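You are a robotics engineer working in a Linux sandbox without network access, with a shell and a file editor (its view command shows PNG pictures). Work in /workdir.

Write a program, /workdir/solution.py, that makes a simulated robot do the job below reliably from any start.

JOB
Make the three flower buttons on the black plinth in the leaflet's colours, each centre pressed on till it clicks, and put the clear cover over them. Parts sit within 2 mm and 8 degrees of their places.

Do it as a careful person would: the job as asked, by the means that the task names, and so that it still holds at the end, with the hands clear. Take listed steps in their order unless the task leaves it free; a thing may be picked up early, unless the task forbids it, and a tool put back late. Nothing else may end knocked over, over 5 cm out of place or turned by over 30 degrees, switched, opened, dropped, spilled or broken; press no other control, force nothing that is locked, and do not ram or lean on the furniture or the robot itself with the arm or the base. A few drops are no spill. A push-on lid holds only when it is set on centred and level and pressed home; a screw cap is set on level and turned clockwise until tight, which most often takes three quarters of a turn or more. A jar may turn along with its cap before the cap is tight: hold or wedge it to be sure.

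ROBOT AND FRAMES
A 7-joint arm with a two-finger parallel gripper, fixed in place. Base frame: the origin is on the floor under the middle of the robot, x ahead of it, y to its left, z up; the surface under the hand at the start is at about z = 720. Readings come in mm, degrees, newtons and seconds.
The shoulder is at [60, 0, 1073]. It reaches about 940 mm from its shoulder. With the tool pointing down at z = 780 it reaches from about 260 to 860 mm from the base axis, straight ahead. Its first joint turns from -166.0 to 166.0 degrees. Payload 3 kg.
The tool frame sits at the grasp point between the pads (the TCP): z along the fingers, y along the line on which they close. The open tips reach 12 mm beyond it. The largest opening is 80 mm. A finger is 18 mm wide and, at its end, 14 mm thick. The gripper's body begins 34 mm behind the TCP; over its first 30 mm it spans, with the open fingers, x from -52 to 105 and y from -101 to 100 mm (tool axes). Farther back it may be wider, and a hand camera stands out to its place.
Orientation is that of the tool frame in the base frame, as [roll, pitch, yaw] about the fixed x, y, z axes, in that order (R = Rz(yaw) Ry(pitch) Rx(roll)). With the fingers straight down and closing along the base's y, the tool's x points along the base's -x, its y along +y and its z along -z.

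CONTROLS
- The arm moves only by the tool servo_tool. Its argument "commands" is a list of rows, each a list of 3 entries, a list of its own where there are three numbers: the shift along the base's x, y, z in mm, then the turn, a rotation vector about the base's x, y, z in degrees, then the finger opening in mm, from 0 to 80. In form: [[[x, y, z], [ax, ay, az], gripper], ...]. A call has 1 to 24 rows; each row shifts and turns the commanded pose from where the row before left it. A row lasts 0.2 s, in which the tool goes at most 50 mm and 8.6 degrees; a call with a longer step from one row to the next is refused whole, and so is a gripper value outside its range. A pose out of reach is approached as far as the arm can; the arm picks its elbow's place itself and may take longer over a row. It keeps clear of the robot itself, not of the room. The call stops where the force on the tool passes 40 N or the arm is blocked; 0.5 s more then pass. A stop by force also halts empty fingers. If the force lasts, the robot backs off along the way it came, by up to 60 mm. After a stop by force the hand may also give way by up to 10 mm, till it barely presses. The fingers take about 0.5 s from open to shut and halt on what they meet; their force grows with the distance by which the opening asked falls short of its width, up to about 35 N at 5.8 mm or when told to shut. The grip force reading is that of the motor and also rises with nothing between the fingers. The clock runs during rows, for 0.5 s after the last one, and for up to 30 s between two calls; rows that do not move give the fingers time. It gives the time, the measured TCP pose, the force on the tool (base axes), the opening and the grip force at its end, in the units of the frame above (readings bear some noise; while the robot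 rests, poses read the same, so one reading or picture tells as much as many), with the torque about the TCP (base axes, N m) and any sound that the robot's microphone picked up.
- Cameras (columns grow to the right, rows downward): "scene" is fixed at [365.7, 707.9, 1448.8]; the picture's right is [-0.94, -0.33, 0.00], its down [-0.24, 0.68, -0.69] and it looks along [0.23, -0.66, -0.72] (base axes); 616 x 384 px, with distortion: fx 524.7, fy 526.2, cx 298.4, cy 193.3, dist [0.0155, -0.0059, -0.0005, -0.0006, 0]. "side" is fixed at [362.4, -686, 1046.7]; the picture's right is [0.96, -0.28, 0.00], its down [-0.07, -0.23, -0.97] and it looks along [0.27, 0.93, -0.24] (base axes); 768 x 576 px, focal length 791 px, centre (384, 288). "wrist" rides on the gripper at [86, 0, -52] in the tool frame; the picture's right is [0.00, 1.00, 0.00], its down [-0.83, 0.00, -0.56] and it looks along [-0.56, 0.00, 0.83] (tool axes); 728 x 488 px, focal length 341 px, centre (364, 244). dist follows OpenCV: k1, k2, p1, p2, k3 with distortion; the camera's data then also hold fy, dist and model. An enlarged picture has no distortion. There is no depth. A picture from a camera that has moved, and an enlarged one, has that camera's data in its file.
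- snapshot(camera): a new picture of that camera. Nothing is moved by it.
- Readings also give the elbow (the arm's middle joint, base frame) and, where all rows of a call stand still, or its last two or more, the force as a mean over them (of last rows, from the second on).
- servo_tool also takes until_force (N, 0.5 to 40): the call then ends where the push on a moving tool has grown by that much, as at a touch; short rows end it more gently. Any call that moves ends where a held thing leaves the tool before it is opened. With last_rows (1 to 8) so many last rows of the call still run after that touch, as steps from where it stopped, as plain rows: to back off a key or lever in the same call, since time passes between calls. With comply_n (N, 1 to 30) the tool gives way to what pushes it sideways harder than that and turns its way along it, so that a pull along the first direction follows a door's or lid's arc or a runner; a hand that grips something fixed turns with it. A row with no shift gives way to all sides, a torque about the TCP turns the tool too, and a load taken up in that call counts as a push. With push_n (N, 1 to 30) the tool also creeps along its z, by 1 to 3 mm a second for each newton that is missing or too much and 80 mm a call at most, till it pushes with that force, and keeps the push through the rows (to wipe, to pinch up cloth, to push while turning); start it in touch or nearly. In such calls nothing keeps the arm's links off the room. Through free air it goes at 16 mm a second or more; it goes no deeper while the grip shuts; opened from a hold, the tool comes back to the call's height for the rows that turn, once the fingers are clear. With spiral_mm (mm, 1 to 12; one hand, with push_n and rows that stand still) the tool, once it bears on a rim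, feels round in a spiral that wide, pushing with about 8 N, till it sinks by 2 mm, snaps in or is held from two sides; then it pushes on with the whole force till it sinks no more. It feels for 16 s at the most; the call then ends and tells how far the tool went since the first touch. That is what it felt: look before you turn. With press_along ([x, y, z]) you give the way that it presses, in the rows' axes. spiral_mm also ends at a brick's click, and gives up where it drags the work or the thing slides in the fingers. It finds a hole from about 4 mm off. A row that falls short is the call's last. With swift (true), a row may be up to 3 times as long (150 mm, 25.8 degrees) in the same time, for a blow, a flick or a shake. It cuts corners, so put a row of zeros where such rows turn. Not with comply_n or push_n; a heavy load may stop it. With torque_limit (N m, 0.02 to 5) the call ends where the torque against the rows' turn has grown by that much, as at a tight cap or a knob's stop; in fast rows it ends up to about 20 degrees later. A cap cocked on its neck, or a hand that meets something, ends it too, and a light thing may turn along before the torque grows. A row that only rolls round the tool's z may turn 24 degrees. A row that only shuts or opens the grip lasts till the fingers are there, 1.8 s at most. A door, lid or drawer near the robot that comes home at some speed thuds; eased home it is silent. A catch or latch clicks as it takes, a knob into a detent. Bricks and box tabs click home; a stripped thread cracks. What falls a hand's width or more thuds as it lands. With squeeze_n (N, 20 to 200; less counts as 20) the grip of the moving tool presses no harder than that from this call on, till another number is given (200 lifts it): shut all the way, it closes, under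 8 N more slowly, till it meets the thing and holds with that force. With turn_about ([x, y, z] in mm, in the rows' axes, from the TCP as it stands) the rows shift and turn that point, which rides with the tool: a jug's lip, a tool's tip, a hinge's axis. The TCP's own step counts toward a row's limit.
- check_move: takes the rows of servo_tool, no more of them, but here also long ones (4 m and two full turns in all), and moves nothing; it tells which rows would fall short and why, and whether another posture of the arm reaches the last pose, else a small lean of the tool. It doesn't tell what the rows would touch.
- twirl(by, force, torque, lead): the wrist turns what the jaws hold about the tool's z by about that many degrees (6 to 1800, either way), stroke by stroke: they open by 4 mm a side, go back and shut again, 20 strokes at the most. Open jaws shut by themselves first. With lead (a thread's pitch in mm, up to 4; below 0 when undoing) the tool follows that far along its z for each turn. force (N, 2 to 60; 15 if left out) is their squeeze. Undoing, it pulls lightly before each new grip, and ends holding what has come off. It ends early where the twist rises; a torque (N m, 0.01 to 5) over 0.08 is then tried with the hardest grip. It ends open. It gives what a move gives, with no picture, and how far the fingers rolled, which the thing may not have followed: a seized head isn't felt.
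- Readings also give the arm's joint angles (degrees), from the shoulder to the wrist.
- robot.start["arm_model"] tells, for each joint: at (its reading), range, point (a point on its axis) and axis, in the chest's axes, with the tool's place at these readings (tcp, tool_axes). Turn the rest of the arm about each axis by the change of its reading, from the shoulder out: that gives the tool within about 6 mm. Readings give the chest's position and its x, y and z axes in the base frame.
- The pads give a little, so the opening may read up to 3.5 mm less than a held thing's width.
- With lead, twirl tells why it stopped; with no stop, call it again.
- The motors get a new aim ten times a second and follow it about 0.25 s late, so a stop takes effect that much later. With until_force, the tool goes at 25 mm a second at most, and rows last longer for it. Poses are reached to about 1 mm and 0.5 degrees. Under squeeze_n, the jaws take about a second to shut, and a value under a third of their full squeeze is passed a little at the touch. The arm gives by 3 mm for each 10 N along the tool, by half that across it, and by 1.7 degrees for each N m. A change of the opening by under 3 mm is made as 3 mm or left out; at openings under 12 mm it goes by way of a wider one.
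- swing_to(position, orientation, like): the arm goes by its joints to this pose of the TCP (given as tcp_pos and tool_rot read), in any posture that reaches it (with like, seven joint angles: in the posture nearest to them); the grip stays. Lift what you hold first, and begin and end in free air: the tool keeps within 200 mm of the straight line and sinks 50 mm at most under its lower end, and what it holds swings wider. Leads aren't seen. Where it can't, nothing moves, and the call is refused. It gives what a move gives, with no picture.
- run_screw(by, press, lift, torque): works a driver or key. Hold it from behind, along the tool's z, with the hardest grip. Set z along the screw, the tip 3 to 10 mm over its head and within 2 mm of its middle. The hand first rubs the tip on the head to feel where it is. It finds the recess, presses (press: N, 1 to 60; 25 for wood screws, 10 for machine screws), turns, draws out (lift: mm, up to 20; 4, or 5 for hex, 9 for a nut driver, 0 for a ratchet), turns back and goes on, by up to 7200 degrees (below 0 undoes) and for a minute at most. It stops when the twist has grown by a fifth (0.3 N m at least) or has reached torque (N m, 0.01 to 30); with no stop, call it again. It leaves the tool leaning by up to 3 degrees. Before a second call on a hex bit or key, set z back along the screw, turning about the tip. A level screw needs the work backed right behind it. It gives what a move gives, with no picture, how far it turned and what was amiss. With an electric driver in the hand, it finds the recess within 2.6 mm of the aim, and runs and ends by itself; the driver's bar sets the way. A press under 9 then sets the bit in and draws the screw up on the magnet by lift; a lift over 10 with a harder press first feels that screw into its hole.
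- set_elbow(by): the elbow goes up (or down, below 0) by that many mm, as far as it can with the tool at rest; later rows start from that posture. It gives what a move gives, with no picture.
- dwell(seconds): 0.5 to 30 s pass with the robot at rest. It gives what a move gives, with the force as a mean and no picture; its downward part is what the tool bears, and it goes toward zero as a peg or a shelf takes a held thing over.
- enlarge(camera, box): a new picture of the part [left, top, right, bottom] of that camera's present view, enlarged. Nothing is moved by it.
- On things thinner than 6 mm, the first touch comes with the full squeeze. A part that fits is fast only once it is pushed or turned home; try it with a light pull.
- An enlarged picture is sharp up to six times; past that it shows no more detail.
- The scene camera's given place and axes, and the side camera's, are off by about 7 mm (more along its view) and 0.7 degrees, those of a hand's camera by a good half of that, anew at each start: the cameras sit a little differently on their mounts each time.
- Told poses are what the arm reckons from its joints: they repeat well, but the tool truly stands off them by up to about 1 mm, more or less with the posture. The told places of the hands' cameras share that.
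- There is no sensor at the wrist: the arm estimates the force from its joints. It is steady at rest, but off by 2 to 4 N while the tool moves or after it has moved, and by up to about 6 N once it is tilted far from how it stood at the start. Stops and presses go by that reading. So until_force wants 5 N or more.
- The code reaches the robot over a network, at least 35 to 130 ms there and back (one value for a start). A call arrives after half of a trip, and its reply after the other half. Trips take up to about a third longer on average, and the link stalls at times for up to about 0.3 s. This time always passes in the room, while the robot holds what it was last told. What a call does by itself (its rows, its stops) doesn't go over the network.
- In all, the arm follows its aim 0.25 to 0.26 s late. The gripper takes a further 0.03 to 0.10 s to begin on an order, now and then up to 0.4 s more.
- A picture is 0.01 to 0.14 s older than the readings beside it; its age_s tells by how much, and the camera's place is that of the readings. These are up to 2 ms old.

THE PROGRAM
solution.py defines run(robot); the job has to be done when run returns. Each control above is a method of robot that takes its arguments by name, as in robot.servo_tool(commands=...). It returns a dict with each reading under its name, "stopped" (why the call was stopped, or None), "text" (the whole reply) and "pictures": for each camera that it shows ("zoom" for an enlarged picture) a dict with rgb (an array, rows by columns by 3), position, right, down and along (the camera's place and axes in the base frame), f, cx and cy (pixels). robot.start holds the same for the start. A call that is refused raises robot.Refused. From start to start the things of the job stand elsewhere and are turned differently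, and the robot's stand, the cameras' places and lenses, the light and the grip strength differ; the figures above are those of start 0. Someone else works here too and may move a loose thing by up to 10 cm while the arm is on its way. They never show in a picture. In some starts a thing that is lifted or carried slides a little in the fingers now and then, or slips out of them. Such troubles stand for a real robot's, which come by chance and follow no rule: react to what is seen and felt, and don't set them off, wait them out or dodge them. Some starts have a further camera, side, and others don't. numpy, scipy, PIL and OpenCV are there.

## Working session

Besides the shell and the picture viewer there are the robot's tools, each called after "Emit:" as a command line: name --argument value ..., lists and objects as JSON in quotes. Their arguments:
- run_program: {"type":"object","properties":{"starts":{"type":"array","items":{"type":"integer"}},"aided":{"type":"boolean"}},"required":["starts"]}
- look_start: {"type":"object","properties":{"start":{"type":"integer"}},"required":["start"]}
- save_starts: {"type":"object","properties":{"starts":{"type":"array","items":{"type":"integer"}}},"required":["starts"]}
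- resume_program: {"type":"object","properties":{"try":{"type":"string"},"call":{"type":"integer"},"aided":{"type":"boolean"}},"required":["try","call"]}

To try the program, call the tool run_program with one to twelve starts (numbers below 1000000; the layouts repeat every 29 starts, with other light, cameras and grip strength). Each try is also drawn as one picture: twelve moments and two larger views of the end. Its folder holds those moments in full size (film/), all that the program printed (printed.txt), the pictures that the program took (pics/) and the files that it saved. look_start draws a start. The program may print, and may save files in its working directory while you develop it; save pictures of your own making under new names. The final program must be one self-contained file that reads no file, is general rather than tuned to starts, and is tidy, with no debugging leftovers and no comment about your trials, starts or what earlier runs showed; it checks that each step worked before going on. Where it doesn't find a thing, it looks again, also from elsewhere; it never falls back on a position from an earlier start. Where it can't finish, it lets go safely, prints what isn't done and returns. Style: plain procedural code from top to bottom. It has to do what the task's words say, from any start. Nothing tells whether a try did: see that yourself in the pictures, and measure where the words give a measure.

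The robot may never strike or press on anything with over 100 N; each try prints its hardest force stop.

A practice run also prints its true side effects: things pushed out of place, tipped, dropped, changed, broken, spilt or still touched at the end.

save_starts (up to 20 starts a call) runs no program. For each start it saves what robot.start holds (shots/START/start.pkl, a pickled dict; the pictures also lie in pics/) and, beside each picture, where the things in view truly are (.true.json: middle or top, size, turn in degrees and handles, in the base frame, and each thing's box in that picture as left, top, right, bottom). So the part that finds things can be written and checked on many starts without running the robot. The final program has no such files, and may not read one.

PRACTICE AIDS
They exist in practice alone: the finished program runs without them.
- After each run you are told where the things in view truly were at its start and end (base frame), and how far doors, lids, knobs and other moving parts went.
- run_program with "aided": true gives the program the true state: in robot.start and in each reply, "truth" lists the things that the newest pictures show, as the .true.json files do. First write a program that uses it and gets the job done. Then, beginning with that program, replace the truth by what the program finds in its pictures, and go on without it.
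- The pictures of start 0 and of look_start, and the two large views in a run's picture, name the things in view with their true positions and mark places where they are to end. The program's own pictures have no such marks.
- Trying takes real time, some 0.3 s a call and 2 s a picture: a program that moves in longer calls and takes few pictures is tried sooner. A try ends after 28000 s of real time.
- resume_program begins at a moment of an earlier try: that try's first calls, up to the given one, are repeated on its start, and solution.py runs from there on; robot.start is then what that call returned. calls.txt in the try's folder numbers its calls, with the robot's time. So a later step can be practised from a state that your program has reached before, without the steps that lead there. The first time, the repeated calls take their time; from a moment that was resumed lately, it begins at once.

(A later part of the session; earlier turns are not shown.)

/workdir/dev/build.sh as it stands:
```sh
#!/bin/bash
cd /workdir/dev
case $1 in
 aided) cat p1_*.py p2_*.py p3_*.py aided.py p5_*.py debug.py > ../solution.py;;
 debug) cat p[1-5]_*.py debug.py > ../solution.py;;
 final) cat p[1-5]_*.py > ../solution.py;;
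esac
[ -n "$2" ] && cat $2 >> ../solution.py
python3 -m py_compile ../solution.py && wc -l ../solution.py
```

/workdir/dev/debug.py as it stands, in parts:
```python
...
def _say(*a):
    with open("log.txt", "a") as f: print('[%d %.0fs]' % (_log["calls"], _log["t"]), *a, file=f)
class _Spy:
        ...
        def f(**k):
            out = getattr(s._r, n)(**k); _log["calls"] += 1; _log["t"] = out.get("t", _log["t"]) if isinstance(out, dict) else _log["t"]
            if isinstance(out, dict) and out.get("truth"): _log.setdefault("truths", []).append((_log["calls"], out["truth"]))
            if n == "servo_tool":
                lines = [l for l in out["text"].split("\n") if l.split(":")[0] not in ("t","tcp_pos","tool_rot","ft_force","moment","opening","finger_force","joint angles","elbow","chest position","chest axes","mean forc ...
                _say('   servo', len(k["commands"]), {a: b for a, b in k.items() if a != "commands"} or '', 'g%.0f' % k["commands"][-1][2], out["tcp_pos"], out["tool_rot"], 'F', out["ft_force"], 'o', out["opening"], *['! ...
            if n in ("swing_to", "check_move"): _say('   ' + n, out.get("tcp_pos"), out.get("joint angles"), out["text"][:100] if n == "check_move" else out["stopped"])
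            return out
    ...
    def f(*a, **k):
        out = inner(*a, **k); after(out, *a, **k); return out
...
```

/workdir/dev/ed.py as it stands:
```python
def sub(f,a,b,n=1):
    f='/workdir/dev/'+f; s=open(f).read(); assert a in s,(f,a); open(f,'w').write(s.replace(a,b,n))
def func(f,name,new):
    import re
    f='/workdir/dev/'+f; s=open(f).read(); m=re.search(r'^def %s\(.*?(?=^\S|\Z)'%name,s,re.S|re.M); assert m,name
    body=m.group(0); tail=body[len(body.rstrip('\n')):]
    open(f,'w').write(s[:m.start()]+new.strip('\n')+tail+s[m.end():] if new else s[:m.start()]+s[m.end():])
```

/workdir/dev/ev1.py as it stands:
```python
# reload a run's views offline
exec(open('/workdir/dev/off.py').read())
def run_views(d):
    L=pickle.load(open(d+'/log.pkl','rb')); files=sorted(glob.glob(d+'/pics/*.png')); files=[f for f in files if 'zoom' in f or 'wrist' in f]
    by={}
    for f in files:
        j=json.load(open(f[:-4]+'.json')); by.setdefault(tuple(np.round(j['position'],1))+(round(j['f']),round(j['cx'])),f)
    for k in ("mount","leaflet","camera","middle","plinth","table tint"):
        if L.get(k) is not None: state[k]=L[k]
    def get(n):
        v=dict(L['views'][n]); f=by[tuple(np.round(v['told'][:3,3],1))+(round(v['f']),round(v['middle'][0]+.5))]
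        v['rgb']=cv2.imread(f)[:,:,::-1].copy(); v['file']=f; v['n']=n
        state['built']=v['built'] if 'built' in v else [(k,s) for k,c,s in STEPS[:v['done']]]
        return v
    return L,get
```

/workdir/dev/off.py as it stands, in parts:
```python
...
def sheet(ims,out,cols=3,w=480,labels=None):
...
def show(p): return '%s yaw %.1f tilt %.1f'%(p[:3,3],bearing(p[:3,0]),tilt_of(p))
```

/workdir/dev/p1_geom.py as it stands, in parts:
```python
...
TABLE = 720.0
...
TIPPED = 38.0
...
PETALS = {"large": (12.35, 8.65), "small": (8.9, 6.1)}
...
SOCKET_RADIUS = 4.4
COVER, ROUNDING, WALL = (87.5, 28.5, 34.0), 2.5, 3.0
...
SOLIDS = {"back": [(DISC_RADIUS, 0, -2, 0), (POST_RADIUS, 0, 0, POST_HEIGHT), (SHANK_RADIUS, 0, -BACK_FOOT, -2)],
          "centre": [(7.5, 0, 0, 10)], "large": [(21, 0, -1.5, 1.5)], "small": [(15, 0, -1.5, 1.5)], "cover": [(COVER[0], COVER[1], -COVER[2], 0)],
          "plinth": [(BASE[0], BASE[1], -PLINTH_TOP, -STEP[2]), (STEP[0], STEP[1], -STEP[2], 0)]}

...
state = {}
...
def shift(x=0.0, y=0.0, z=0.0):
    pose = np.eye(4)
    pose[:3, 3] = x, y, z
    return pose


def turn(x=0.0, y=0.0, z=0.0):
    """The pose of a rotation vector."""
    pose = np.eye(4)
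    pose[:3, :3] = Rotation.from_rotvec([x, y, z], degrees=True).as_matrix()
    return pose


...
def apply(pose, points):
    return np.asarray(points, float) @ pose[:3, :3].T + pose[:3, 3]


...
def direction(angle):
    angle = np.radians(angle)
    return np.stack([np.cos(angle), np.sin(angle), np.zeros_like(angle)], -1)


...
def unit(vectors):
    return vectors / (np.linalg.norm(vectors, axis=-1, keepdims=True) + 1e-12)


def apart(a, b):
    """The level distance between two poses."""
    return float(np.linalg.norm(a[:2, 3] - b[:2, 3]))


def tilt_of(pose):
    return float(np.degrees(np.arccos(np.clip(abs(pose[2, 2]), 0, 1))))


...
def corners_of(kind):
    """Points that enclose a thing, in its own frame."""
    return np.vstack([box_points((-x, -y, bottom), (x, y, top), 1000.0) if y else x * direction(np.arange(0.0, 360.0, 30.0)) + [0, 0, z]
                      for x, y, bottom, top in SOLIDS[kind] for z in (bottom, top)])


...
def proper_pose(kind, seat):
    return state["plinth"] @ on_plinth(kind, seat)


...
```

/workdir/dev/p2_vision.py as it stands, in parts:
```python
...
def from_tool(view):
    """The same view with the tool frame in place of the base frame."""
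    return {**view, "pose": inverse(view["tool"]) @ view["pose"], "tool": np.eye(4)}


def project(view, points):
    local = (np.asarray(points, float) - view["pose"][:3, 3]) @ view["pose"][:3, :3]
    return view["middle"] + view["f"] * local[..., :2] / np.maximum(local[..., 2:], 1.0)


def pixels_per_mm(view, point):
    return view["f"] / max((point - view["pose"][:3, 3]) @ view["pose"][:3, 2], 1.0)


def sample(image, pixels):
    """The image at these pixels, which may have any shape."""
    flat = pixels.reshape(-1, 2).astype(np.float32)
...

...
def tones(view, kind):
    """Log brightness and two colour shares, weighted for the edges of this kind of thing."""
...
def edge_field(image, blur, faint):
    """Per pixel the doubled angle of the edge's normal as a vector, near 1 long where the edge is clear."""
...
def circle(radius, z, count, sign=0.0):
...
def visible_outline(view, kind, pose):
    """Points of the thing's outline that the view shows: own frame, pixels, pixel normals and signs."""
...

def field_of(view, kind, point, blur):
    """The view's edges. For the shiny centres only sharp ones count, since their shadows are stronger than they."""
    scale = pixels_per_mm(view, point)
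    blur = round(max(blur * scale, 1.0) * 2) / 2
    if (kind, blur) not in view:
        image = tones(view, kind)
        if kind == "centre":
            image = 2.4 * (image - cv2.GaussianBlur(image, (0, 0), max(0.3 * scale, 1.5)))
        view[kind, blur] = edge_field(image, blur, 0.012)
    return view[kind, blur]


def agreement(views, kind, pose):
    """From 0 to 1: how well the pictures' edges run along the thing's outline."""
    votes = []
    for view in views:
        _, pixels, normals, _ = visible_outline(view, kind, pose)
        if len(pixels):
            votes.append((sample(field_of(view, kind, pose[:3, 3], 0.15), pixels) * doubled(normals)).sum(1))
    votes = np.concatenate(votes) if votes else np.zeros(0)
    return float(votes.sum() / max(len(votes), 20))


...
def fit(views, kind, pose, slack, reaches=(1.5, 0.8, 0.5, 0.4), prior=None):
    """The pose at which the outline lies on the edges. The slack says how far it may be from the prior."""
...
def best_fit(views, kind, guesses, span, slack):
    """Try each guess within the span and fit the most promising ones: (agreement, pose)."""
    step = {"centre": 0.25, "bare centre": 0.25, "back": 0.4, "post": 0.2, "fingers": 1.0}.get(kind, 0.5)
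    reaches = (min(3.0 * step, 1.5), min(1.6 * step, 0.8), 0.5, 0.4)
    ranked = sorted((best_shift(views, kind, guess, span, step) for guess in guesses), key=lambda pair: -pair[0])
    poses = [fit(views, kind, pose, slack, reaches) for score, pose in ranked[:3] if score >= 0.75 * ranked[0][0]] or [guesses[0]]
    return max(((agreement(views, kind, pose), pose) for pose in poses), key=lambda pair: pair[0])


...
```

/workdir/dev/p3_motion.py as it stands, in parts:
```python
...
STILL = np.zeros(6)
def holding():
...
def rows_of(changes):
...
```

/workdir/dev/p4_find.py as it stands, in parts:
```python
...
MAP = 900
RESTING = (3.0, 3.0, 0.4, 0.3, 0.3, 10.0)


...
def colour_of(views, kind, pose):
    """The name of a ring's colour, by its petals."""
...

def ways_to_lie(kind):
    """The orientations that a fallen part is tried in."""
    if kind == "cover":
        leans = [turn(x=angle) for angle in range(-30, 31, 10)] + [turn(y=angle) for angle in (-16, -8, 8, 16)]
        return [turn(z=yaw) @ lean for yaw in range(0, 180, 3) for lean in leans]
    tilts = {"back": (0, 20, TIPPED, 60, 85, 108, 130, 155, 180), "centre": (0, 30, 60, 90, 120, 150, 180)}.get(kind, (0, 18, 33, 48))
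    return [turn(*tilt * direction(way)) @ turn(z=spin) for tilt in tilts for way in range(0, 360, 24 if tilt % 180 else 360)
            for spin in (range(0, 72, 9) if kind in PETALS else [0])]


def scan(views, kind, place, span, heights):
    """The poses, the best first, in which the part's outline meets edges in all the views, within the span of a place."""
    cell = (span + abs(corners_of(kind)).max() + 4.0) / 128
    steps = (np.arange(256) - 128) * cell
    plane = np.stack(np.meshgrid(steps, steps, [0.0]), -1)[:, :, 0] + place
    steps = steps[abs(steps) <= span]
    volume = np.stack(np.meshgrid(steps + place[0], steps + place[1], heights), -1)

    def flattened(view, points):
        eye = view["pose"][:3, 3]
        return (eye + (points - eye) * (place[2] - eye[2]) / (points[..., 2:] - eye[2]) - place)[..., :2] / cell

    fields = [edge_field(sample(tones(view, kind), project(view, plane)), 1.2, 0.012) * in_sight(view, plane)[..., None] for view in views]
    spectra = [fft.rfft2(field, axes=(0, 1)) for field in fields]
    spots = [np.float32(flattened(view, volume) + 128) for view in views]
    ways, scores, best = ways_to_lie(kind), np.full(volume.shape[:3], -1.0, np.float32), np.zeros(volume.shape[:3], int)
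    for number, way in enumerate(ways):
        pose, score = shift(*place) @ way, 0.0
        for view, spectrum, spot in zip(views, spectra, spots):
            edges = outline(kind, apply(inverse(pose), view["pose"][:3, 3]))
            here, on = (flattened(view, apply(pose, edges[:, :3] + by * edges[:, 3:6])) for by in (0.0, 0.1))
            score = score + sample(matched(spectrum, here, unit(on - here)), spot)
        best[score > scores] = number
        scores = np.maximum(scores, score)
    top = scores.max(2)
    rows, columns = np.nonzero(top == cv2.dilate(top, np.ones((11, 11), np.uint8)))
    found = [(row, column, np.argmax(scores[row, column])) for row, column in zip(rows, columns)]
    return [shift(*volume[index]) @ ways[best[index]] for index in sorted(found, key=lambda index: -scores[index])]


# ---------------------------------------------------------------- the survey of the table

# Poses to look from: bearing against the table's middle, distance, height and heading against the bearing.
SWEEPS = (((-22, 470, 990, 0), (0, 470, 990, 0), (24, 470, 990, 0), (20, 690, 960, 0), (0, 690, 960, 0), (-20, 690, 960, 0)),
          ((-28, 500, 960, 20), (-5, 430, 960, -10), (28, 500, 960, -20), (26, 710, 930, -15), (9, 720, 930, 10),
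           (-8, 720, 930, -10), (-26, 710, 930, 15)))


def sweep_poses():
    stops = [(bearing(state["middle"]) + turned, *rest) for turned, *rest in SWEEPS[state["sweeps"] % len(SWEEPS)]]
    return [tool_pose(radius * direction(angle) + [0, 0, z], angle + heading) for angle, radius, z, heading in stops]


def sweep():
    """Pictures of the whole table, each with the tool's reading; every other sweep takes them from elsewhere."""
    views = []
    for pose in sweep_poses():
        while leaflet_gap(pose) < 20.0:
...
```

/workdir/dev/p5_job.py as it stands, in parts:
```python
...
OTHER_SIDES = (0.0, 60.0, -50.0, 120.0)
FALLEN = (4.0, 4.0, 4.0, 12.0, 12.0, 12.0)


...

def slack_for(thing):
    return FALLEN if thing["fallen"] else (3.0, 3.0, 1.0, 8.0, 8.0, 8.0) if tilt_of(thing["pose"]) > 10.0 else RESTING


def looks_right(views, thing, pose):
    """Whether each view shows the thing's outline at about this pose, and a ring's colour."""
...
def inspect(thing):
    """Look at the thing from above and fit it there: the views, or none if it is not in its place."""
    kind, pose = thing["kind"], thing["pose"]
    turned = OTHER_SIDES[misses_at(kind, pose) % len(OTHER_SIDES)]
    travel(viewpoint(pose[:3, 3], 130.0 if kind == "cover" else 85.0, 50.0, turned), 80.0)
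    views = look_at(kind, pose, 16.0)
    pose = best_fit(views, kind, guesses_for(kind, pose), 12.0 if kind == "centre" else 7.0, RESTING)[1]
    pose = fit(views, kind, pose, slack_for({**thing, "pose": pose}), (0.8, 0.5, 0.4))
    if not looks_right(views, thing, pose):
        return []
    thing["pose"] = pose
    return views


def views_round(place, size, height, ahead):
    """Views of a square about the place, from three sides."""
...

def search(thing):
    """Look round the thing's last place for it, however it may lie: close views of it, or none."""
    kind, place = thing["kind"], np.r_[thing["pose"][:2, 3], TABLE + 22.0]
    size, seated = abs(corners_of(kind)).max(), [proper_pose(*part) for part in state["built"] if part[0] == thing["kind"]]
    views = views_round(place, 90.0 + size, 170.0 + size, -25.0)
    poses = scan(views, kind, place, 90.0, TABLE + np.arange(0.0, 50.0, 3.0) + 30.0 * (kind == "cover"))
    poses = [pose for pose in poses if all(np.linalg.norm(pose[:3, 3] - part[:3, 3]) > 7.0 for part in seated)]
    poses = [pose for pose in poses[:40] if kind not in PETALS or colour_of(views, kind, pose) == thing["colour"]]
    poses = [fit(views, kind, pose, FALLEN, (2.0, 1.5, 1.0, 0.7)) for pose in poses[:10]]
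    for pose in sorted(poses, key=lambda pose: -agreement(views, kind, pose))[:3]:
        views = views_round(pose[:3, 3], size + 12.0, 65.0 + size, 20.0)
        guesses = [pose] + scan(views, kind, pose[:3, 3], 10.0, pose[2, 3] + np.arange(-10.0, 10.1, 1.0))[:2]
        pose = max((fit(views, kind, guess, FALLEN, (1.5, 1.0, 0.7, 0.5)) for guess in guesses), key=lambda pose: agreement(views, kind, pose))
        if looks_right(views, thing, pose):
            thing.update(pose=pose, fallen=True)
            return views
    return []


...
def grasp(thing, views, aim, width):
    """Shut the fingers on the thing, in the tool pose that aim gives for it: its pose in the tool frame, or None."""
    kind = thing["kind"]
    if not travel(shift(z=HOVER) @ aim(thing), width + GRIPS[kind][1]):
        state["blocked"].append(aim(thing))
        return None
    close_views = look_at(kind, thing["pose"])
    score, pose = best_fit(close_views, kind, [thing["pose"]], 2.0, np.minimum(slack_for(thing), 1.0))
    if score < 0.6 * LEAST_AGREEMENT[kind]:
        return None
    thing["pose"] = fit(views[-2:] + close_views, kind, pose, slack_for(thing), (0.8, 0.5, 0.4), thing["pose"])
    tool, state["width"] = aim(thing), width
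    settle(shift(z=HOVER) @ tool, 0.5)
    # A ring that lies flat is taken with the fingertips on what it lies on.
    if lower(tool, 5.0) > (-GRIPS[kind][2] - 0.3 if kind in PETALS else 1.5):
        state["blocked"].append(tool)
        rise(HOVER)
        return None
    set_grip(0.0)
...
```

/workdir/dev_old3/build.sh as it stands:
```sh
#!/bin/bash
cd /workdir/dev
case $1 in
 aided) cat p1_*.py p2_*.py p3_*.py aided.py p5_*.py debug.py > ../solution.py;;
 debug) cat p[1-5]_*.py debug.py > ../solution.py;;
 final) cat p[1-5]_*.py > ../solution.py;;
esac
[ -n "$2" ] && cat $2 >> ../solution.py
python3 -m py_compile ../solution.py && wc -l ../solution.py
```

View /workdir/dev/m.png

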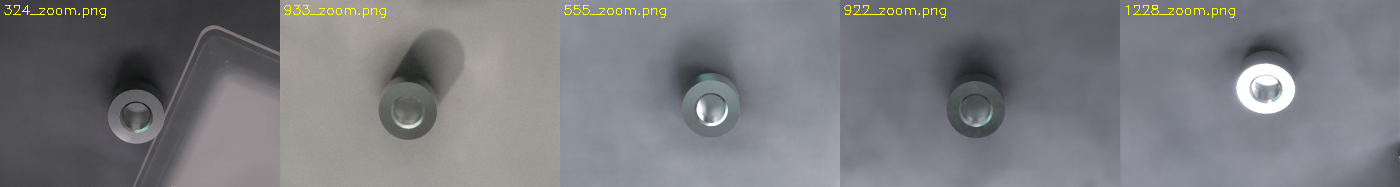

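```bash
cd /workdir/dev && cat > e.py <<'EOF'
exec(open('ed.py').read())
func('p2_vision.py','field_of','''
def edges_of(image, kind, blur, scale):
    """The edge field of a picture with so many pixels to the mm. For the shiny centres, with their strong shadows, only sharp edges count."""
    if kind == "centre":
        image = 2.4 * (image - cv2.GaussianBlur(image, (0, 0), max(0.3 * scale, 1.5)))
    return edge_field(image, blur, 0.012)


def field_of(view, kind, point, blur):
    scale = pixels_per_mm(view, point)
    blur = round(max(blur * scale, 1.0) * 2) / 2
    if (kind, blur) not in view:
        view[kind, blur] = edges_of(tones(view, kind), kind, blur, scale)
    return view[kind, blur]


def socket_sign(view, pose):
    """For a centre with its underside to the camera: 1 if a sharp step lies within a smooth ring, else -1. Otherwise 0."""
    if unit(view["pose"][:3, 3] - pose[:3, 3]) @ pose[:3, 2] > -0.7 or pixels_per_mm(view, pose[:3, 3]) < 4.0:
        return 0.0
    rings = apply(pose, [circle(SOCKET_RADIUS + beyond, 0.0, 36)[:, :3] for beyond in (-0.5, 0.5, 1.5, 2.5)])
    steps = abs(np.diff(sample(tones(view, "centre"), project(view, rings))[..., 0], axis=0)).mean(1)
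    return 1.0 if steps[0] > 2.0 * (steps[1] + steps[2] + 0.02) else -1.0
''')
sub('p2_vision.py','''    return float(votes.sum() / max(len(votes), 20))
''','''    socket = sum(socket_sign(view, pose) for view in views) / len(views) if views and kind == "centre" else 0.0
    return float(votes.sum() / max(len(votes), 20) + 0.25 * socket)
''')
sub('p2_vision.py','''for score, pose in ranked[:3] if score >= 0.75 * ranked[0][0]] or [guesses[0]]''','''for _, pose in ranked[:3]]''')
func('p4_find.py','ways_to_lie','''
def ways_to_lie(kind, tilts):
    """The orientations with these tilts that a fallen part is tried in."""
    spins = range(0, 180, 3) if kind == "cover" else range(0, 72, 9) if kind in PETALS else [0]
    step = 90 if kind == "cover" else 24
    return [turn(z=spin) @ turn(*tilt * direction(way)) for tilt in tilts for way in range(0, 360, step if tilt % 180 else 360) for spin in spins]
''')
sub('p4_find.py','def scan(views, kind, place, span, heights):','def scan(views, kind, place, span, heights, tilts):')
sub('p4_find.py','edge_field(sample(tones(view, kind), project(view, plane)), 1.2, 0.012) *','edges_of(sample(tones(view, kind), project(view, plane)), kind, 1.2, 1.0 / cell) *')
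sub('p4_find.py','ways_to_lie(kind), np.full','ways_to_lie(kind, tilts), np.full')
sub('p4_find.py','''    return [shift(*volume[index]) @ ways[best[index]] for index in sorted(found, key=lambda index: -scores[index])]
''','''    return [shift(*volume[index]) @ ways[best[index]] for index in sorted(found, key=lambda index: -scores[index])]


def fallen_poses(views, kind, colour, place, span, heights, count):
    """How the part may lie there, on a level top or leaning on something: (score, pose, slack), the best first."""
    seated = [proper_pose(*part)[:3, 3] for part in state["built"] if part[0] == kind]
    reaches, found = (2.0, 1.5, 1.0, 0.7) if span > 30.0 else (1.5, 1.0, 0.7, 0.5), []
    for tilts in [[tilt] for tilt in STABLE_TILTS.get(kind, [0])] + [ANY_TILTS.get(kind, (0, 18, 33, 48))]:
        poses = [pose for pose in scan(views, kind, place, span, heights, tilts)[:40]
                 if all(np.linalg.norm(pose[:3, 3] - part) > 7.0 for part in seated) and (not colour or colour_of(views, kind, pose) == colour)]
        for pose in poses[:count]:
            stable = len(tilts) == 1
            pose = fit(views, kind, pose, LEVEL if stable else LEANING, reaches)
            over = apply(pose, corners_of(kind))[:, 2].min() - TABLE
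            if stable and over < 2.5:
                pose = fit(views, kind, shift(z=-over) @ pose, RESTING, reaches)
            if stable or over > -3.0:
                found.append((agreement(views, kind, pose) + 0.06 * stable, pose, RESTING if stable else LEANING))
    return sorted(found, key=lambda option: -option[0])
''')
sub('p4_find.py','''RESTING = (3.0, 3.0, 0.4, 0.3, 0.3, 10.0)
''','''
# How far a fit may move a thing: when its height and tilt are known, when its tilt is known, and when neither is.
RESTING = (3.0, 3.0, 0.4, 0.3, 0.3, 10.0)
LEVEL = (3.0, 3.0, 3.0, 0.3, 0.3, 10.0)
LEANING = (4.0, 4.0, 4.0, 12.0, 12.0, 12.0)

STABLE_TILTS = {"back": (0, TIPPED, 129), "centre": (0, 90, 180)}
ANY_TILTS = {"back": (0, 20, 40, 60, 85, 108, 130, 155, 180), "centre": (0, 30, 60, 90, 120, 150, 180), "cover": (8, 16, 26)}
''')
sub('p5_job.py','''FALLEN = (4.0, 4.0, 4.0, 12.0, 12.0, 12.0)
''','')
func('p5_job.py','slack_for','')
sub('p5_job.py','''    pose = fit(views, kind, pose, slack_for({**thing, "pose": pose}), (0.8, 0.5, 0.4))
    if not looks_right(views, thing, pose):
        return []
    thing["pose"] = pose
''','''    slack = (3.0, 3.0, 1.0, 8.0, 8.0, 8.0) if tilt_of(pose) > 10.0 else RESTING
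    pose = fit(views, kind, pose, slack, (0.8, 0.5, 0.4))
    if not looks_right(views, thing, pose):
        return []
    thing.update(pose=pose, slack=slack)
''')
sub('p5_job.py','np.minimum(slack_for(thing), 1.0)','np.minimum(thing["slack"], 1.0)')
sub('p5_job.py','pose, slack_for(thing), (0.8','pose, thing["slack"], (0.8')
func('p5_job.py','search','''
def search(thing):
    """Look round the thing's last place for it, however it may lie: close views of it, or none."""
    kind, colour, place = thing["kind"], thing["colour"], np.r_[thing["pose"][:2, 3], TABLE + 22.0]
    size, heights, tried = abs(corners_of(kind)).max(), TABLE + np.arange(0.0, 50.0, 3.0) + 30.0 * (kind == "cover"), []
    for _, rough, _ in fallen_poses(views_round(place, 90.0 + size, 170.0 + size, -25.0), kind, colour, place, 90.0, heights, 6):
        if len(tried) < 3 and all(apart(rough, other) > 12.0 for other in tried):
            tried.append(rough)
            views = views_round(rough[:3, 3], size + 14.0, 65.0 + size, 20.0)
            for _, pose, slack in fallen_poses(views, kind, colour, rough[:3, 3], 14.0, rough[2, 3] + np.arange(-12.0, 12.1, 1.0), 2)[:1]:
                if looks_right(views, thing, pose):
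                    thing.update(pose=pose, slack=slack, fallen=True)
                    return views
    return []
''')
EOF
python3 e.py && grep -n "slack_for\|FALLEN" p[1-5]*.py; cat > k5.py <<'EOF'
exec(open('ev1.py').read())
def test(d,kind,colour,place,far,close,true):
    L,get=run_views(d); N=sorted(L['views'])
    fv=[get(n) for n in N if far[0]<=n<=far[1]]; cv=[get(n) for n in N if close[0]<=n<=close[1]]
    t=time.time(); F=fallen_poses(fv,kind,colour,np.r_[place,742.],90.0,TABLE+np.arange(0,50,3.)+30*(kind=='cover'),6)
    print(kind,'true',true,len(fv),len(cv),'%.1fs'%(time.time()-t))
    sh=lambda f:'%.2f %s tilt %.0f %s'%(f[0],f[1][:3,3].round(1),np.degrees(np.arccos(f[1][2,2])),'R' if f[2] is RESTING else 'L')
    print('  far',*[sh(f) for f in F[:4]],sep=' | ')
    r=F[0][1]; t=time.time(); F=fallen_poses(cv,kind,colour,r[:3,3],14.0,r[2,3]+np.arange(-12,12.1,1),2)
    print('  close',*[sh(f) for f in F[:4]],'%.1fs'%(time.time()-t),looks_right(cv,{'kind':kind,'colour':colour},F[0][1]),sep=' | ')
d='/workdir/runs/029_start37'
test(d,'centre',None,(917.6,-41.6),(227,234),(235,240),(919,-42,0))
test(d,'centre',None,(541.2,89.8),(289,295),(296,302),(541,86,90))
test(d,'centre',None,(553.7,-10.2),(349,356),(357,362),(547,-8,180))
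test(d,'centre',None,(552.4,-10),(461,468),(469,474),(569,-15,180))
test(d,'centre',None,(553,-10),(489,496),(497,502),(556,-8,90))
test(d,'centre',None,(555.7,-10),(517,524),(525,530),(552,-11,0))
test(d,'large','pink',(723,123),(632,638),(639,644),(722,124,0))
test('/workdir/runs/029_start40','cover',None,(627.8,-28.7),(357,363),(364,369),(655,-20,0))
EOF
python3 k5.py
```

```text
centre true (919, -42, 0) 3 3 5.5s
  far | 0.79 [919.3 -40.9 720.2] tilt 0 R | 0.74 [919.1 -40.8 728.3] tilt 180 R | 0.70 [851.3   9.7 719.6] tilt 0 R | 0.65 [851.8   9.9 719.1] tilt 6 L
  close | 0.62 [919.8 -41.  720.2] tilt 0 R | 0.57 [920.  -40.9 720.1] tilt 2 L | 0.30 [924.3 -39.6 727.5] tilt 90 R | 0.25 [919.7 -44.9 731.6] tilt 0 R | 3.2s | True
centre true (541, 86, 90) 3 3 5.3s
  far | 0.68 [535.6  86.1 727.7] tilt 90 R | 0.48 [543.6  86.1 727.3] tilt 90 R | 0.42 [540.4  86.1 729.6] tilt 180 R | 0.40 [540.1  86.1 724.3] tilt 10 L
  close | 0.73 [535.5  86.3 727.4] tilt 90 R | 0.67 [535.5  86.3 727.4] tilt 91 L | 0.49 [543.6  86.3 727.8] tilt 95 L | 0.46 [543.2  86.2 727.4] tilt 90 R | 3.1s | True
centre true (547, -8, 180) 3 3 4.9s
  far | 0.79 [547.5  -7.8 730.4] tilt 180 R | 0.71 [547.6  -7.7 723.5] tilt 0 R | 0.63 [547.6  -7.1 722.5] tilt 6 L | 0.52 [551.2  -8.3 727.6] tilt 90 R
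  close | 1.04 [547.6  -7.8 730.1] tilt 180 R | 1.00 [547.5  -7.8 730.2] tilt 179 L | 0.67 [547.6  -7.8 723.1] tilt 0 R | 0.59 [548.6  -8.4 723.7] tilt 15 L | 3.0s | True
centre true (569, -15, 180) 3 3 5.2s
  far | 0.75 [569.  -14.1 730. ] tilt 180 R | 0.66 [569.  -14.1 723.1] tilt 0 R | 0.62 [569.  -13.8 722.9] tilt 6 L | 0.53 [564.5 -14.8 731.6] tilt 90 R
  close | 1.03 [569.5 -14.  730.2] tilt 180 R | 0.96 [569.4 -14.  730.2] tilt 179 L | 0.64 [569.3 -13.9 723.1] tilt 0 R | 0.48 [571.5 -12.  724.6] tilt 56 L | 3.1s | True
centre true (556, -8, 90) 3 3 5.1s
  far | 0.70 [551.1  -6.9 727.5] tilt 90 R | 0.64 [551.1  -6.9 727.1] tilt 85 L | 0.49 [559.   -6.6 727. ] tilt 90 R | 0.45 [554.5  -6.9 723.7] tilt 0 R
  close | 0.65 [551.3  -7.3 727.2] tilt 90 R | 0.62 [551.4  -7.3 727. ] tilt 87 L | 0.47 [559.2  -7.  727.1] tilt 90 R | 0.41 [559.5  -7.  727.3] tilt 96 L | 3.1s | True
centre true (552, -11, 0) 3 3 5.1s
  far | 0.77 [551.  -10.2 720. ] tilt 0 R | 0.71 [551.8 -10.1 727.5] tilt 180 R | 0.57 [555.3 -10.9 727. ] tilt 90 R | 0.41 [548.1 -12.8 727.7] tilt 90 R
  close | 0.56 [551.7 -10.2 719.7] tilt 0 R | 0.53 [552.1 -10.2 719.6] tilt 6 L | 0.43 [553.9  -9.4 720.7] tilt 30 L | 0.28 [555.1  -9.8 727.3] tilt 90 R | 3.2s | True
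large true (722, 124, 0) 3 3 6.9s
  far | 0.99 [722.3 122.9 752.7] tilt 0 R | 0.91 [721.9 122.8 752.6] tilt 4 L
  close | 1.03 [722.5 123.  751.6] tilt 0 R | 0.92 [722.3 123.  751.5] tilt 2 L | 0.41 [715.4 122.4 750.3] tilt 15 L | 0.16 [718.3 118.4 764. ] tilt 0 R | 4.1s | True
cover true (655, -20, 0) 3 3 10.3s
  far | 0.44 [654.6 -21.  754.2] tilt 1 R | 0.24 [708.7 -86.  758.7] tilt 0 R | 0.18 [546.  -50.8 762.5] tilt 0 R | 0.17 [684.1 -70.8 765.2] tilt 0 R
  close | 0.49 [655. -21. 754.] tilt 0 R | 6.4s | False
```

```bash
cd /workdir/dev && cat > k6.py <<'EOF'
exec(open('ev1.py').read())
L,get=run_views('/workdir/runs/029_start40')
vs=[get(n) for n in (365,367,369,397)]
p=fit(vs,'cover',shift(655.3,-20.7,754)@turn(z=13),RESTING); print(show(p))
ims=[]
for v in vs:
    s,q=best_fit([v],'cover',[p],1.0,(1,1,.1,1,1,1)); print('%.2f %.2f'%(agreement([v],'cover',p),s))
    im=v['rgb'].copy()
    for u in visible_outline(v,'cover',p)[1][::3]: cv2.circle(im,tuple(np.round(u*16).astype(int).tolist()),14,(0,255,0),-1,cv2.LINE_AA,4)
    ims.append(im)
sheet(ims,'/workdir/dev/m.png',2,728)
EOF
python3 k6.py; grep -h "looks_right cover\|inspect cover\|sits_right cover\|grasp cover\|see_held cover" ../runs/02[89]*/log.txt | awk '{print $4,$6}' | sort | awk '{a[$1]=a[$1]" "$2} END{for(k in a)print k,a[k]}'
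```

```text
[655.72 -20.73 753.83] yaw 13.1 tilt 0.4
0.42 0.43
0.59 0.59
0.38 0.39
0.59 0.58
looks_right  0.20 0.23 0.24 0.24 0.27 0.29 0.31 0.44 0.46 0.59 0.69 0.70 0.77 0.78 0.79 0.81
inspect  0.55 0.55 0.69 0.71 0.73 0.74 0.74 0.85 0.85 0.85 0.86
grasp  0.53 0.66 0.84 0.87 0.88
see_held  0.39 0.50 0.53 0.62 0.63 0.65 0.66 0.70 0.73 0.79 0.82
sits_right  0.51 0.51 0.56 0.61 0.62 0.66 0.67 0.70 0.80 0.83
```

View /workdir/dev/m.png

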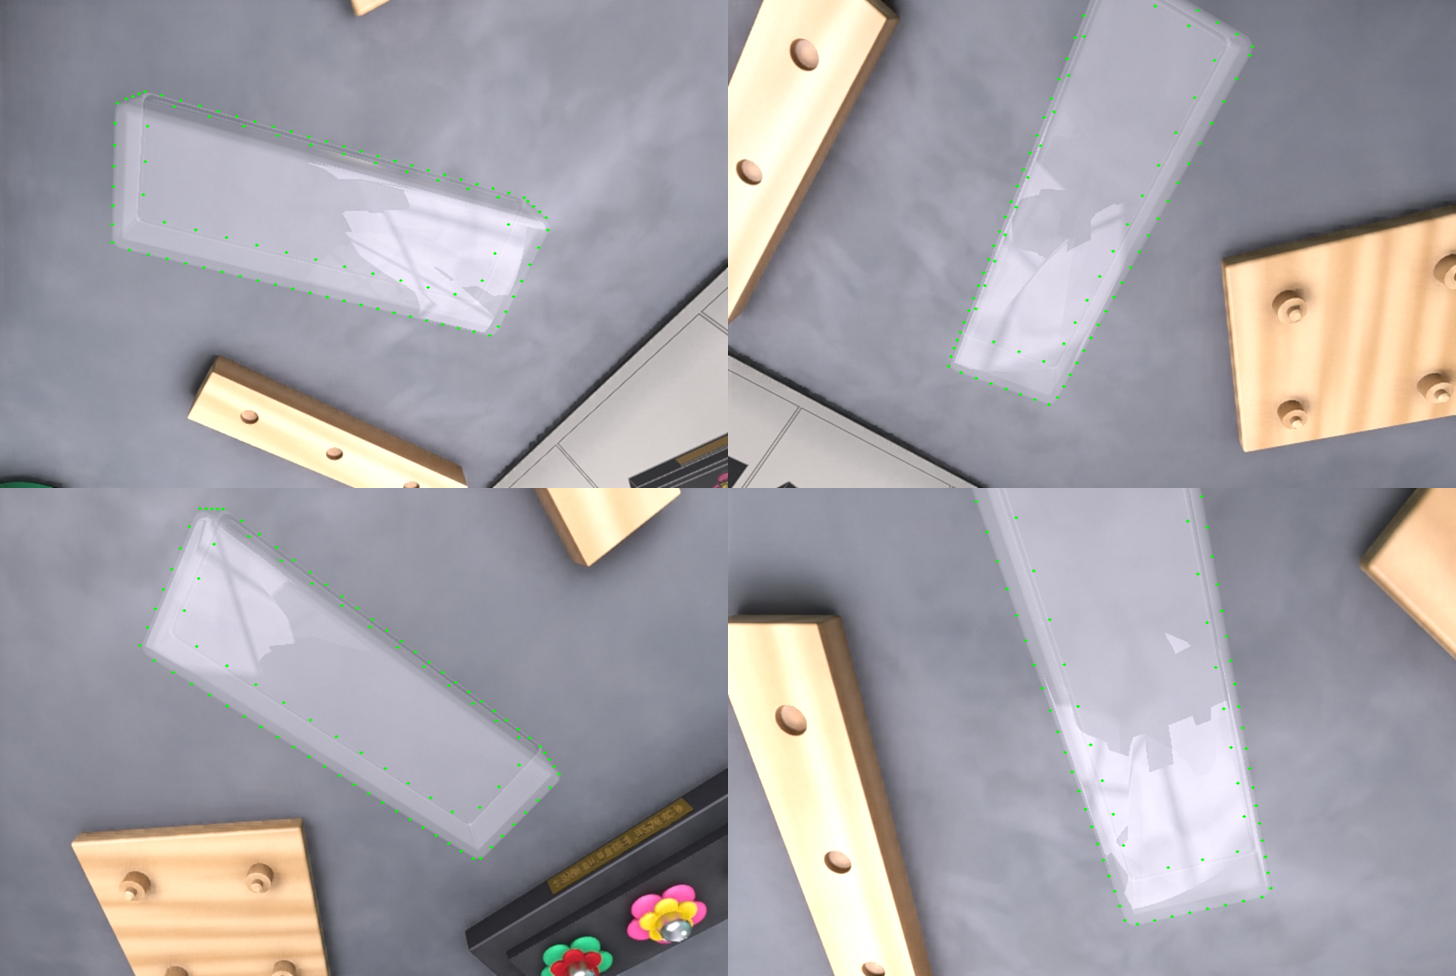

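```bash
cd /workdir/dev && cat > k7.py <<'EOF'
exec(open('ev1.py').read())
_e=edges_of
for faint in (0.012,0.007,0.004):
    def edges_of(image,kind,blur,scale): return edge_field(image,blur,faint) if kind=='cover' else _e(image,kind,blur,scale)
    R={}
    for d in sorted(glob.glob('/workdir/runs/02[89]*')):
        L,get=run_views(d)
        for who,kind,sc,pose,ns in L['fits']:
            if kind=='cover' and who in ('looks_right','inspect','sits_right','see_held'):
                try: v=get(ns[0])
                except KeyError: continue
                if who=='see_held': v=from_tool(v)
                bad=d.endswith('029_start40') and 370<ns[0]<390
                if d.endswith('029_start40') and 360<ns[0]<370: pose=shift(655.7,-20.7,753.8)@turn(z=13.1)
                R.setdefault('false' if bad else who,[]).append(agreement([v],'cover',pose))
                if who=='sits_right': R.setdefault('off',[]).append(max(best_fit([v],'cover',[pose@shift(*s)],3.0,(1,1,.3,3,3,5))[0] for s in ((25,10,0),(0,-14,0))))
    print(faint,{k:np.percentile(a,[0,50,100]).round(2).tolist() for k,a in R.items()})
EOF
python3 k7.py
```

```text
0.012 {'inspect': [0.55, 0.74, 0.86], 'see_held': [0.39, 0.65, 0.82], 'sits_right': [0.51, 0.64, 0.83], 'off': [0.19, 0.23, 0.28], 'looks_right': [0.35, 0.69, 0.81], 'false': [0.23, 0.26, 0.31]}
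0.007 {'inspect': [0.65, 0.8, 0.91], 'see_held': [0.47, 0.74, 0.86], 'sits_right': [0.54, 0.7, 0.87], 'off': [0.18, 0.26, 0.34], 'looks_right': [0.45, 0.78, 0.87], 'false': [0.26, 0.29, 0.33]}
0.004 {'inspect': [0.7, 0.84, 0.94], 'see_held': [0.52, 0.78, 0.87], 'sits_right': [0.57, 0.73, 0.9], 'off': [0.17, 0.28, 0.41], 'looks_right': [0.53, 0.83, 0.91], 'false': [0.27, 0.32, 0.35]}
```

```bash
cd /workdir/dev && cat > e.py <<'EOF'
exec(open('ed.py').read())
sub('p2_vision.py','''    return edge_field(image, blur, 0.012)


def field_of''','''    return edge_field(image, blur, 0.005 if kind == "cover" else 0.012)


def field_of''')
sub('p1_geom.py','''          "centre": [(7.5, 0, 0, 10)], "large": [(21, 0, -1.5, 1.5)], "small": [(15, 0, -1.5, 1.5)], "cover": [(COVER[0], COVER[1], -COVER[2], 0)],
''','''          "large": [(21, 0, -1.5, 1.5)], "small": [(15, 0, -1.5, 1.5)], "centre": [(7.5, 0, 0, 10)],
          "cover": [(COVER[0], COVER[1], -COVER[2], 0)],
''')
EOF
python3 e.py; cat > x_drop.py <<'EOF'


# ======== development only: let parts go in mid-air to practise the recovery
_servo, _drop = servo, {"rng": None, "plan": {}}
def servo(changes, **options):
    if _drop["rng"] is None:
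        _drop["rng"] = rng = np.random.default_rng(int(abs(sum(state["robot"].start["pictures"]["scene"]["position"])) * 1000) + SEED)
        _drop["plan"] = {int(i): rng.uniform() for i in rng.choice(POOL, COUNT, replace=False)}
    step = len(state["built"])
    if holding() and step in _drop["plan"] and not options and len(changes) >= 5 and np.linalg.norm(np.sum(changes, 0)[:2]) > 15:
        k = int(_drop["plan"].pop(step) * (len(changes) - 2)); k = min(k, 20)
        rows = rows_of(changes[:k + 2])
        for row in rows[k:]: row[2] = min(state["opening"] + 10.0, 80.0)
        _say('NOTE HOOK', k, len(changes))
        state["robot"].servo_tool(commands=rows)
        _servo([STILL] * 5)
        return False
    return _servo(changes, **options)
EOF
(cat x_drop.py; echo "SEED, POOL, COUNT = 0, 13, 4") > x.py; ./build.sh debug x.py
```

```text
1778 ../solution.py
```

Emit:
run_program --starts '[44,45,46,47]' --aided true

```text
start 44: the program ran to its end; ended at 777 s after 494 calls; force stops 0; side effects: none; picture: runs/030_start44/film.png
truly, at the start (base frame, mm): sample plinth middle [709.0, -8.0, 733.0], turned -93.0 degrees; button back middle [840.0, 18.0, 730.0], turned -171.0 degrees; large orange petal ring middle [734.0, 237.0, 742.0], turned -83.0 degrees; small white petal ring middle [818.0, 177.0, 742.0], turned -52.0 degrees; button back middle [809.0, -193.0, 730.0], turned -170.0 degrees; large pink petal ring middle [809.0, 246.0, 742.0], turned -66.0 degrees; small yellow petal ring middle [669.0, 159.0, 742.0], turned -35.0 degrees; button back middle [856.0, -102.0, 730.0], turned 114.0 degrees; large green petal ring middle [661.0, 228.0, 742.0], turned -49.0 degrees; small red petal ring middle [744.0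, 169.0, 742.0], turned -18.0 degrees; clear cover middle [540.0, -29.0, 737.0], turned -77.0 degrees; button centre middle [466.0, -102.0, 725.0], turned -65.0 degrees; button centre middle [628.0, -194.0, 725.0], turned -65.0 degrees; button centre middle [549.0, -181.0, 725.0], turned -46.0 degrees; peg board middle [738.0, 205.0, 733.0], turned -83.0 degrees
truly, at the end (base frame, mm): sample plinth middle [709.0, -8.0, 733.0], turned -93.0 degrees; button back middle [709.0, -8.0, 751.0], turned -171.0 degrees; large orange petal ring middle [713.0, 46.0, 751.0], turned -26.0 degrees; small white petal ring middle [711.0, 47.0, 754.0], turned 156.0 degrees; button back middle [712.0, 47.0, 751.0], turned -136.0 degrees; large pink petal ring middle [710.0, -8.0, 751.0], turned -22.0 degrees; small yellow petal ring middle [709.0, -7.0, 754.0], turned 14.0 degrees; button back middle [706.0, -63.0, 751.0], turned 79.0 degrees; large green petal ring middle [707.0, -62.0, 751.0], turned 52.0 degrees; small red petal ring middle [707.0, -64.0, 754.0], turned -55.0 degrees; clear cover middle [644.0, 6.0, 747.0], turned 87.0 degrees; button centre middle [706.0, -63.0, 761.0], turned -60.0 degrees; button centre middle [709.0, -8.0, 761.0], turned -98.0 degrees; button centre middle [712.0, 47.0, 761.0], turned -31.0 degrees; parts rail middle [715.0, -145.0, 729.0], turned 0.0 degrees; peg board middle [738.0, 205.0, 733.0], turned -83.0 degrees

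start 45: the program ran to its end; ended at 1036 s after 509 calls; force stops 1, the hardest at 51 N; side effects: none; picture: runs/030_start45/film.png
truly, at the start (base frame, mm): sample plinth middle [676.0, 74.0, 733.0], turned -95.0 degrees; button back middle [825.0, -225.0, 730.0], turned -102.0 degrees; large orange petal ring middle [706.0, 314.0, 742.0], turned -102.0 degrees; small white petal ring middle [765.0, 230.0, 742.0], turned -71.0 degrees; button back middle [648.0, -136.0, 730.0], turned -114.0 degrees; large pink petal ring middle [780.0, 298.0, 742.0], turned -85.0 degrees; small yellow petal ring middle [619.0, 262.0, 742.0], turned -54.0 degrees; button back middle [596.0, 12.0, 730.0], turned 173.0 degrees; large green petal ring middle [634.0, 330.0, 742.0], turned -68.0 degrees; small red petal ring middle [692.0, 246.0, 742.0], turned -37.0 degrees; clear cover middle [798.0, 90.0, 737.0], turned -108.0 degrees; button centre middle [810.0, -152.0, 725.0], turned -136.0 degrees; button centre middle [845.0, -73.0, 725.0], turned -50.0 degrees; button centre middle [650.0, -179.0, 725.0], turned -102.0 degrees; green sieve middle [630.0, -257.0, 734.0], turned -81.0 degrees; orange sieve middle [630.0, -377.0, 734.0], turned -96.0 degrees
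truly, at the end (base frame, mm): sample plinth middle [676.0, 74.0, 733.0], turned -95.0 degrees; button back middle [671.0, 20.0, 751.0], turned -67.0 degrees; large orange petal ring middle [681.0, 128.0, 751.0], turned -96.0 degrees; small white petal ring middle [682.0, 130.0, 754.0], turned 12.0 degrees; button back middle [681.0, 129.0, 751.0], turned -8.0 degrees; large pink petal ring middle [677.0, 73.0, 751.0], turned -64.0 degrees; small yellow petal ring middle [675.0, 74.0, 754.0], turned 156.0 degrees; button back middle [676.0, 74.0, 751.0], turned 171.0 degrees; large green petal ring middle [673.0, 20.0, 751.0], turned -23.0 degrees; small red petal ring middle [662.0, 182.0, 734.0], turned 177.0 degrees; clear cover middle [798.0, 90.0, 737.0], turned -108.0 degrees; button centre middle [810.0, -152.0, 725.0], turned -136.0 degrees; button centre middle [845.0, -73.0, 725.0], turned -50.0 degrees; button centre middle [650.0, -179.0, 725.0], turned -102.0 degrees; parts rail middle [715.0, -95.0, 729.0], turned 0.0 degrees; green sieve middle [630.0, -257.0, 734.0], turned -81.0 degrees
Not done: button 3: small red ring
Not done: button 1: centre
Not done: button 2: centre
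Not done: button 3: centre
Not done: the cover

start 46: the program ran to its end; ended at 627 s after 447 calls; force stops 1, the hardest at 40 N; side effects: none; picture: runs/030_start46/film.png
truly, at the start (base frame, mm): sample plinth middle [580.0, 144.0, 733.0], turned 44.0 degrees; button back middle [635.0, -38.0, 730.0], turned -121.0 degrees; large orange petal ring middle [585.0, 395.0, 742.0], turned -106.0 degrees; small white petal ring middle [638.0, 308.0, 742.0], turned -75.0 degrees; button back middle [797.0, -108.0, 730.0], turned -18.0 degrees; large pink petal ring middle [657.0, 374.0, 742.0], turned -89.0 degrees; small yellow petal ring middle [494.0, 349.0, 742.0], turned -58.0 degrees; button back middle [782.0, 32.0, 730.0], turned 141.0 degrees; large green petal ring middle [513.0, 416.0, 742.0], turned -72.0 degrees; small red petal ring middle [566.0, 329.0, 742.0], turned -41.0 degrees; clear cover middle [746.0, 231.0, 737.0], turned -91.0 degrees; button centre middle [709.0, -39.0, 725.0], turned -39.0 degrees; button centre middle [408.0, 62.0, 725.0], turned -53.0 degrees; button centre middle [537.0, -61.0, 725.0], turned 174.0 degrees; peg board middle [576.0, 364.0, 733.0], turned -106.0 degrees; parts rail middle [665.0, 5.0, 729.0], turned 0.0 degrees
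truly, at the end (base frame, mm): sample plinth middle [580.0, 144.0, 733.0], turned 44.0 degrees; button back middle [541.0, 105.0, 751.0], turned -179.0 degrees; large orange petal ring middle [541.0, 104.0, 751.0], turned -100.0 degrees; small white petal ring middle [542.0, 106.0, 754.0], turned 8.0 degrees; button back middle [620.0, 182.0, 751.0], turned 15.0 degrees; large pink petal ring middle [580.0, 142.0, 751.0], turned -100.0 degrees; small yellow petal ring middle [581.0, 143.0, 754.0], turned -64.0 degrees; button back middle [580.0, 144.0, 751.0], turned 154.0 degrees; large green petal ring middle [620.0, 181.0, 751.0], turned -100.0 degrees; small red petal ring middle [620.0, 183.0, 754.0], turned 80.0 degrees; clear cover middle [581.0, 144.0, 757.0], turned -136.0 degrees; button centre middle [620.0, 182.0, 761.0], turned -69.0 degrees; button centre middle [541.0, 105.0, 761.0], turned -45.0 degrees; button centre middle [580.0, 144.0, 761.0], turned -165.0 degrees; parts rail middle [665.0, 5.0, 729.0], turned 0.0 degrees; peg board middle [576.0, 364.0, 733.0], turned -106.0 degrees

start 47: the program ran to its end; ended at 1398 s after 564 calls; force stops 0; side effects: none; picture: runs/030_start47/film.png
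truly, at the start (base frame, mm): sample plinth middle [624.0, 68.0, 733.0], turned -177.0 degrees; button back middle [901.0, -160.0, 730.0], turned 118.0 degrees; large orange petal ring middle [725.0, 225.0, 742.0], turned -89.0 degrees; small white petal ring middle [802.0, 157.0, 742.0], turned -58.0 degrees; button back middle [909.0, -108.0, 730.0], turned 62.0 degrees; large pink petal ring middle [801.0, 226.0, 742.0], turned -72.0 degrees; small yellow petal ring middle [652.0, 155.0, 742.0], turned -41.0 degrees; button back middle [775.0, 67.0, 730.0], turned -34.0 degrees; large green petal ring middle [651.0, 224.0, 742.0], turned -55.0 degrees; small red petal ring middle [727.0, 156.0, 742.0], turned -24.0 degrees; clear cover middle [870.0, 24.0, 737.0], turned -90.0 degrees; button centre middle [749.0, -89.0, 725.0], turned 22.0 degrees; button centre middle [800.0, -61.0, 725.0], turned 81.0 degrees; button centre middle [736.0, -18.0, 725.0], turned -115.0 degrees; peg board middle [726.0, 192.0, 733.0], turned -89.0 degrees
truly, at the end (base frame, mm): sample plinth middle [624.0, 68.0, 733.0], turned -177.0 degrees; button back middle [678.0, 70.0, 751.0], turned 161.0 degrees; large orange petal ring middle [725.0, 225.0, 742.0], turned -89.0 degrees; small white petal ring middle [802.0, 157.0, 742.0], turned -58.0 degrees; button back middle [623.0, 68.0, 751.0], turned 75.0 degrees; large pink petal ring middle [801.0, 226.0, 742.0], turned -72.0 degrees; small yellow petal ring middle [652.0, 155.0, 742.0], turned -41.0 degrees; button back middle [785.0, 81.0, 728.0], turned -148.0 degrees; large green petal ring middle [651.0, 224.0, 742.0], turned -55.0 degrees; small red petal ring middle [727.0, 156.0, 742.0], turned -24.0 degrees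; clear cover middle [870.0, 24.0, 737.0], turned -90.0 degrees; button centre middle [749.0, -89.0, 725.0], turned 22.0 degrees; button centre middle [800.0, -61.0, 725.0], turned 81.0 degrees; button centre middle [736.0, -18.0, 725.0], turned -115.0 degrees; parts rail middle [765.0, -145.0, 729.0], turned 0.0 degrees; peg board middle [726.0, 192.0, 733.0], turned -89.0 degrees
Not done: button 3: back
Not done: button 1: large orange ring
Not done: button 2: large pink ring
Not done: button 3: large green ring
Not done: button 1: small white ring
Not done: button 2: small yellow ring
Not done: button 3: small red ring
Not done: button 1: centre
Not done: button 2: centre
Not done: button 3: centre
Not done: the cover
```

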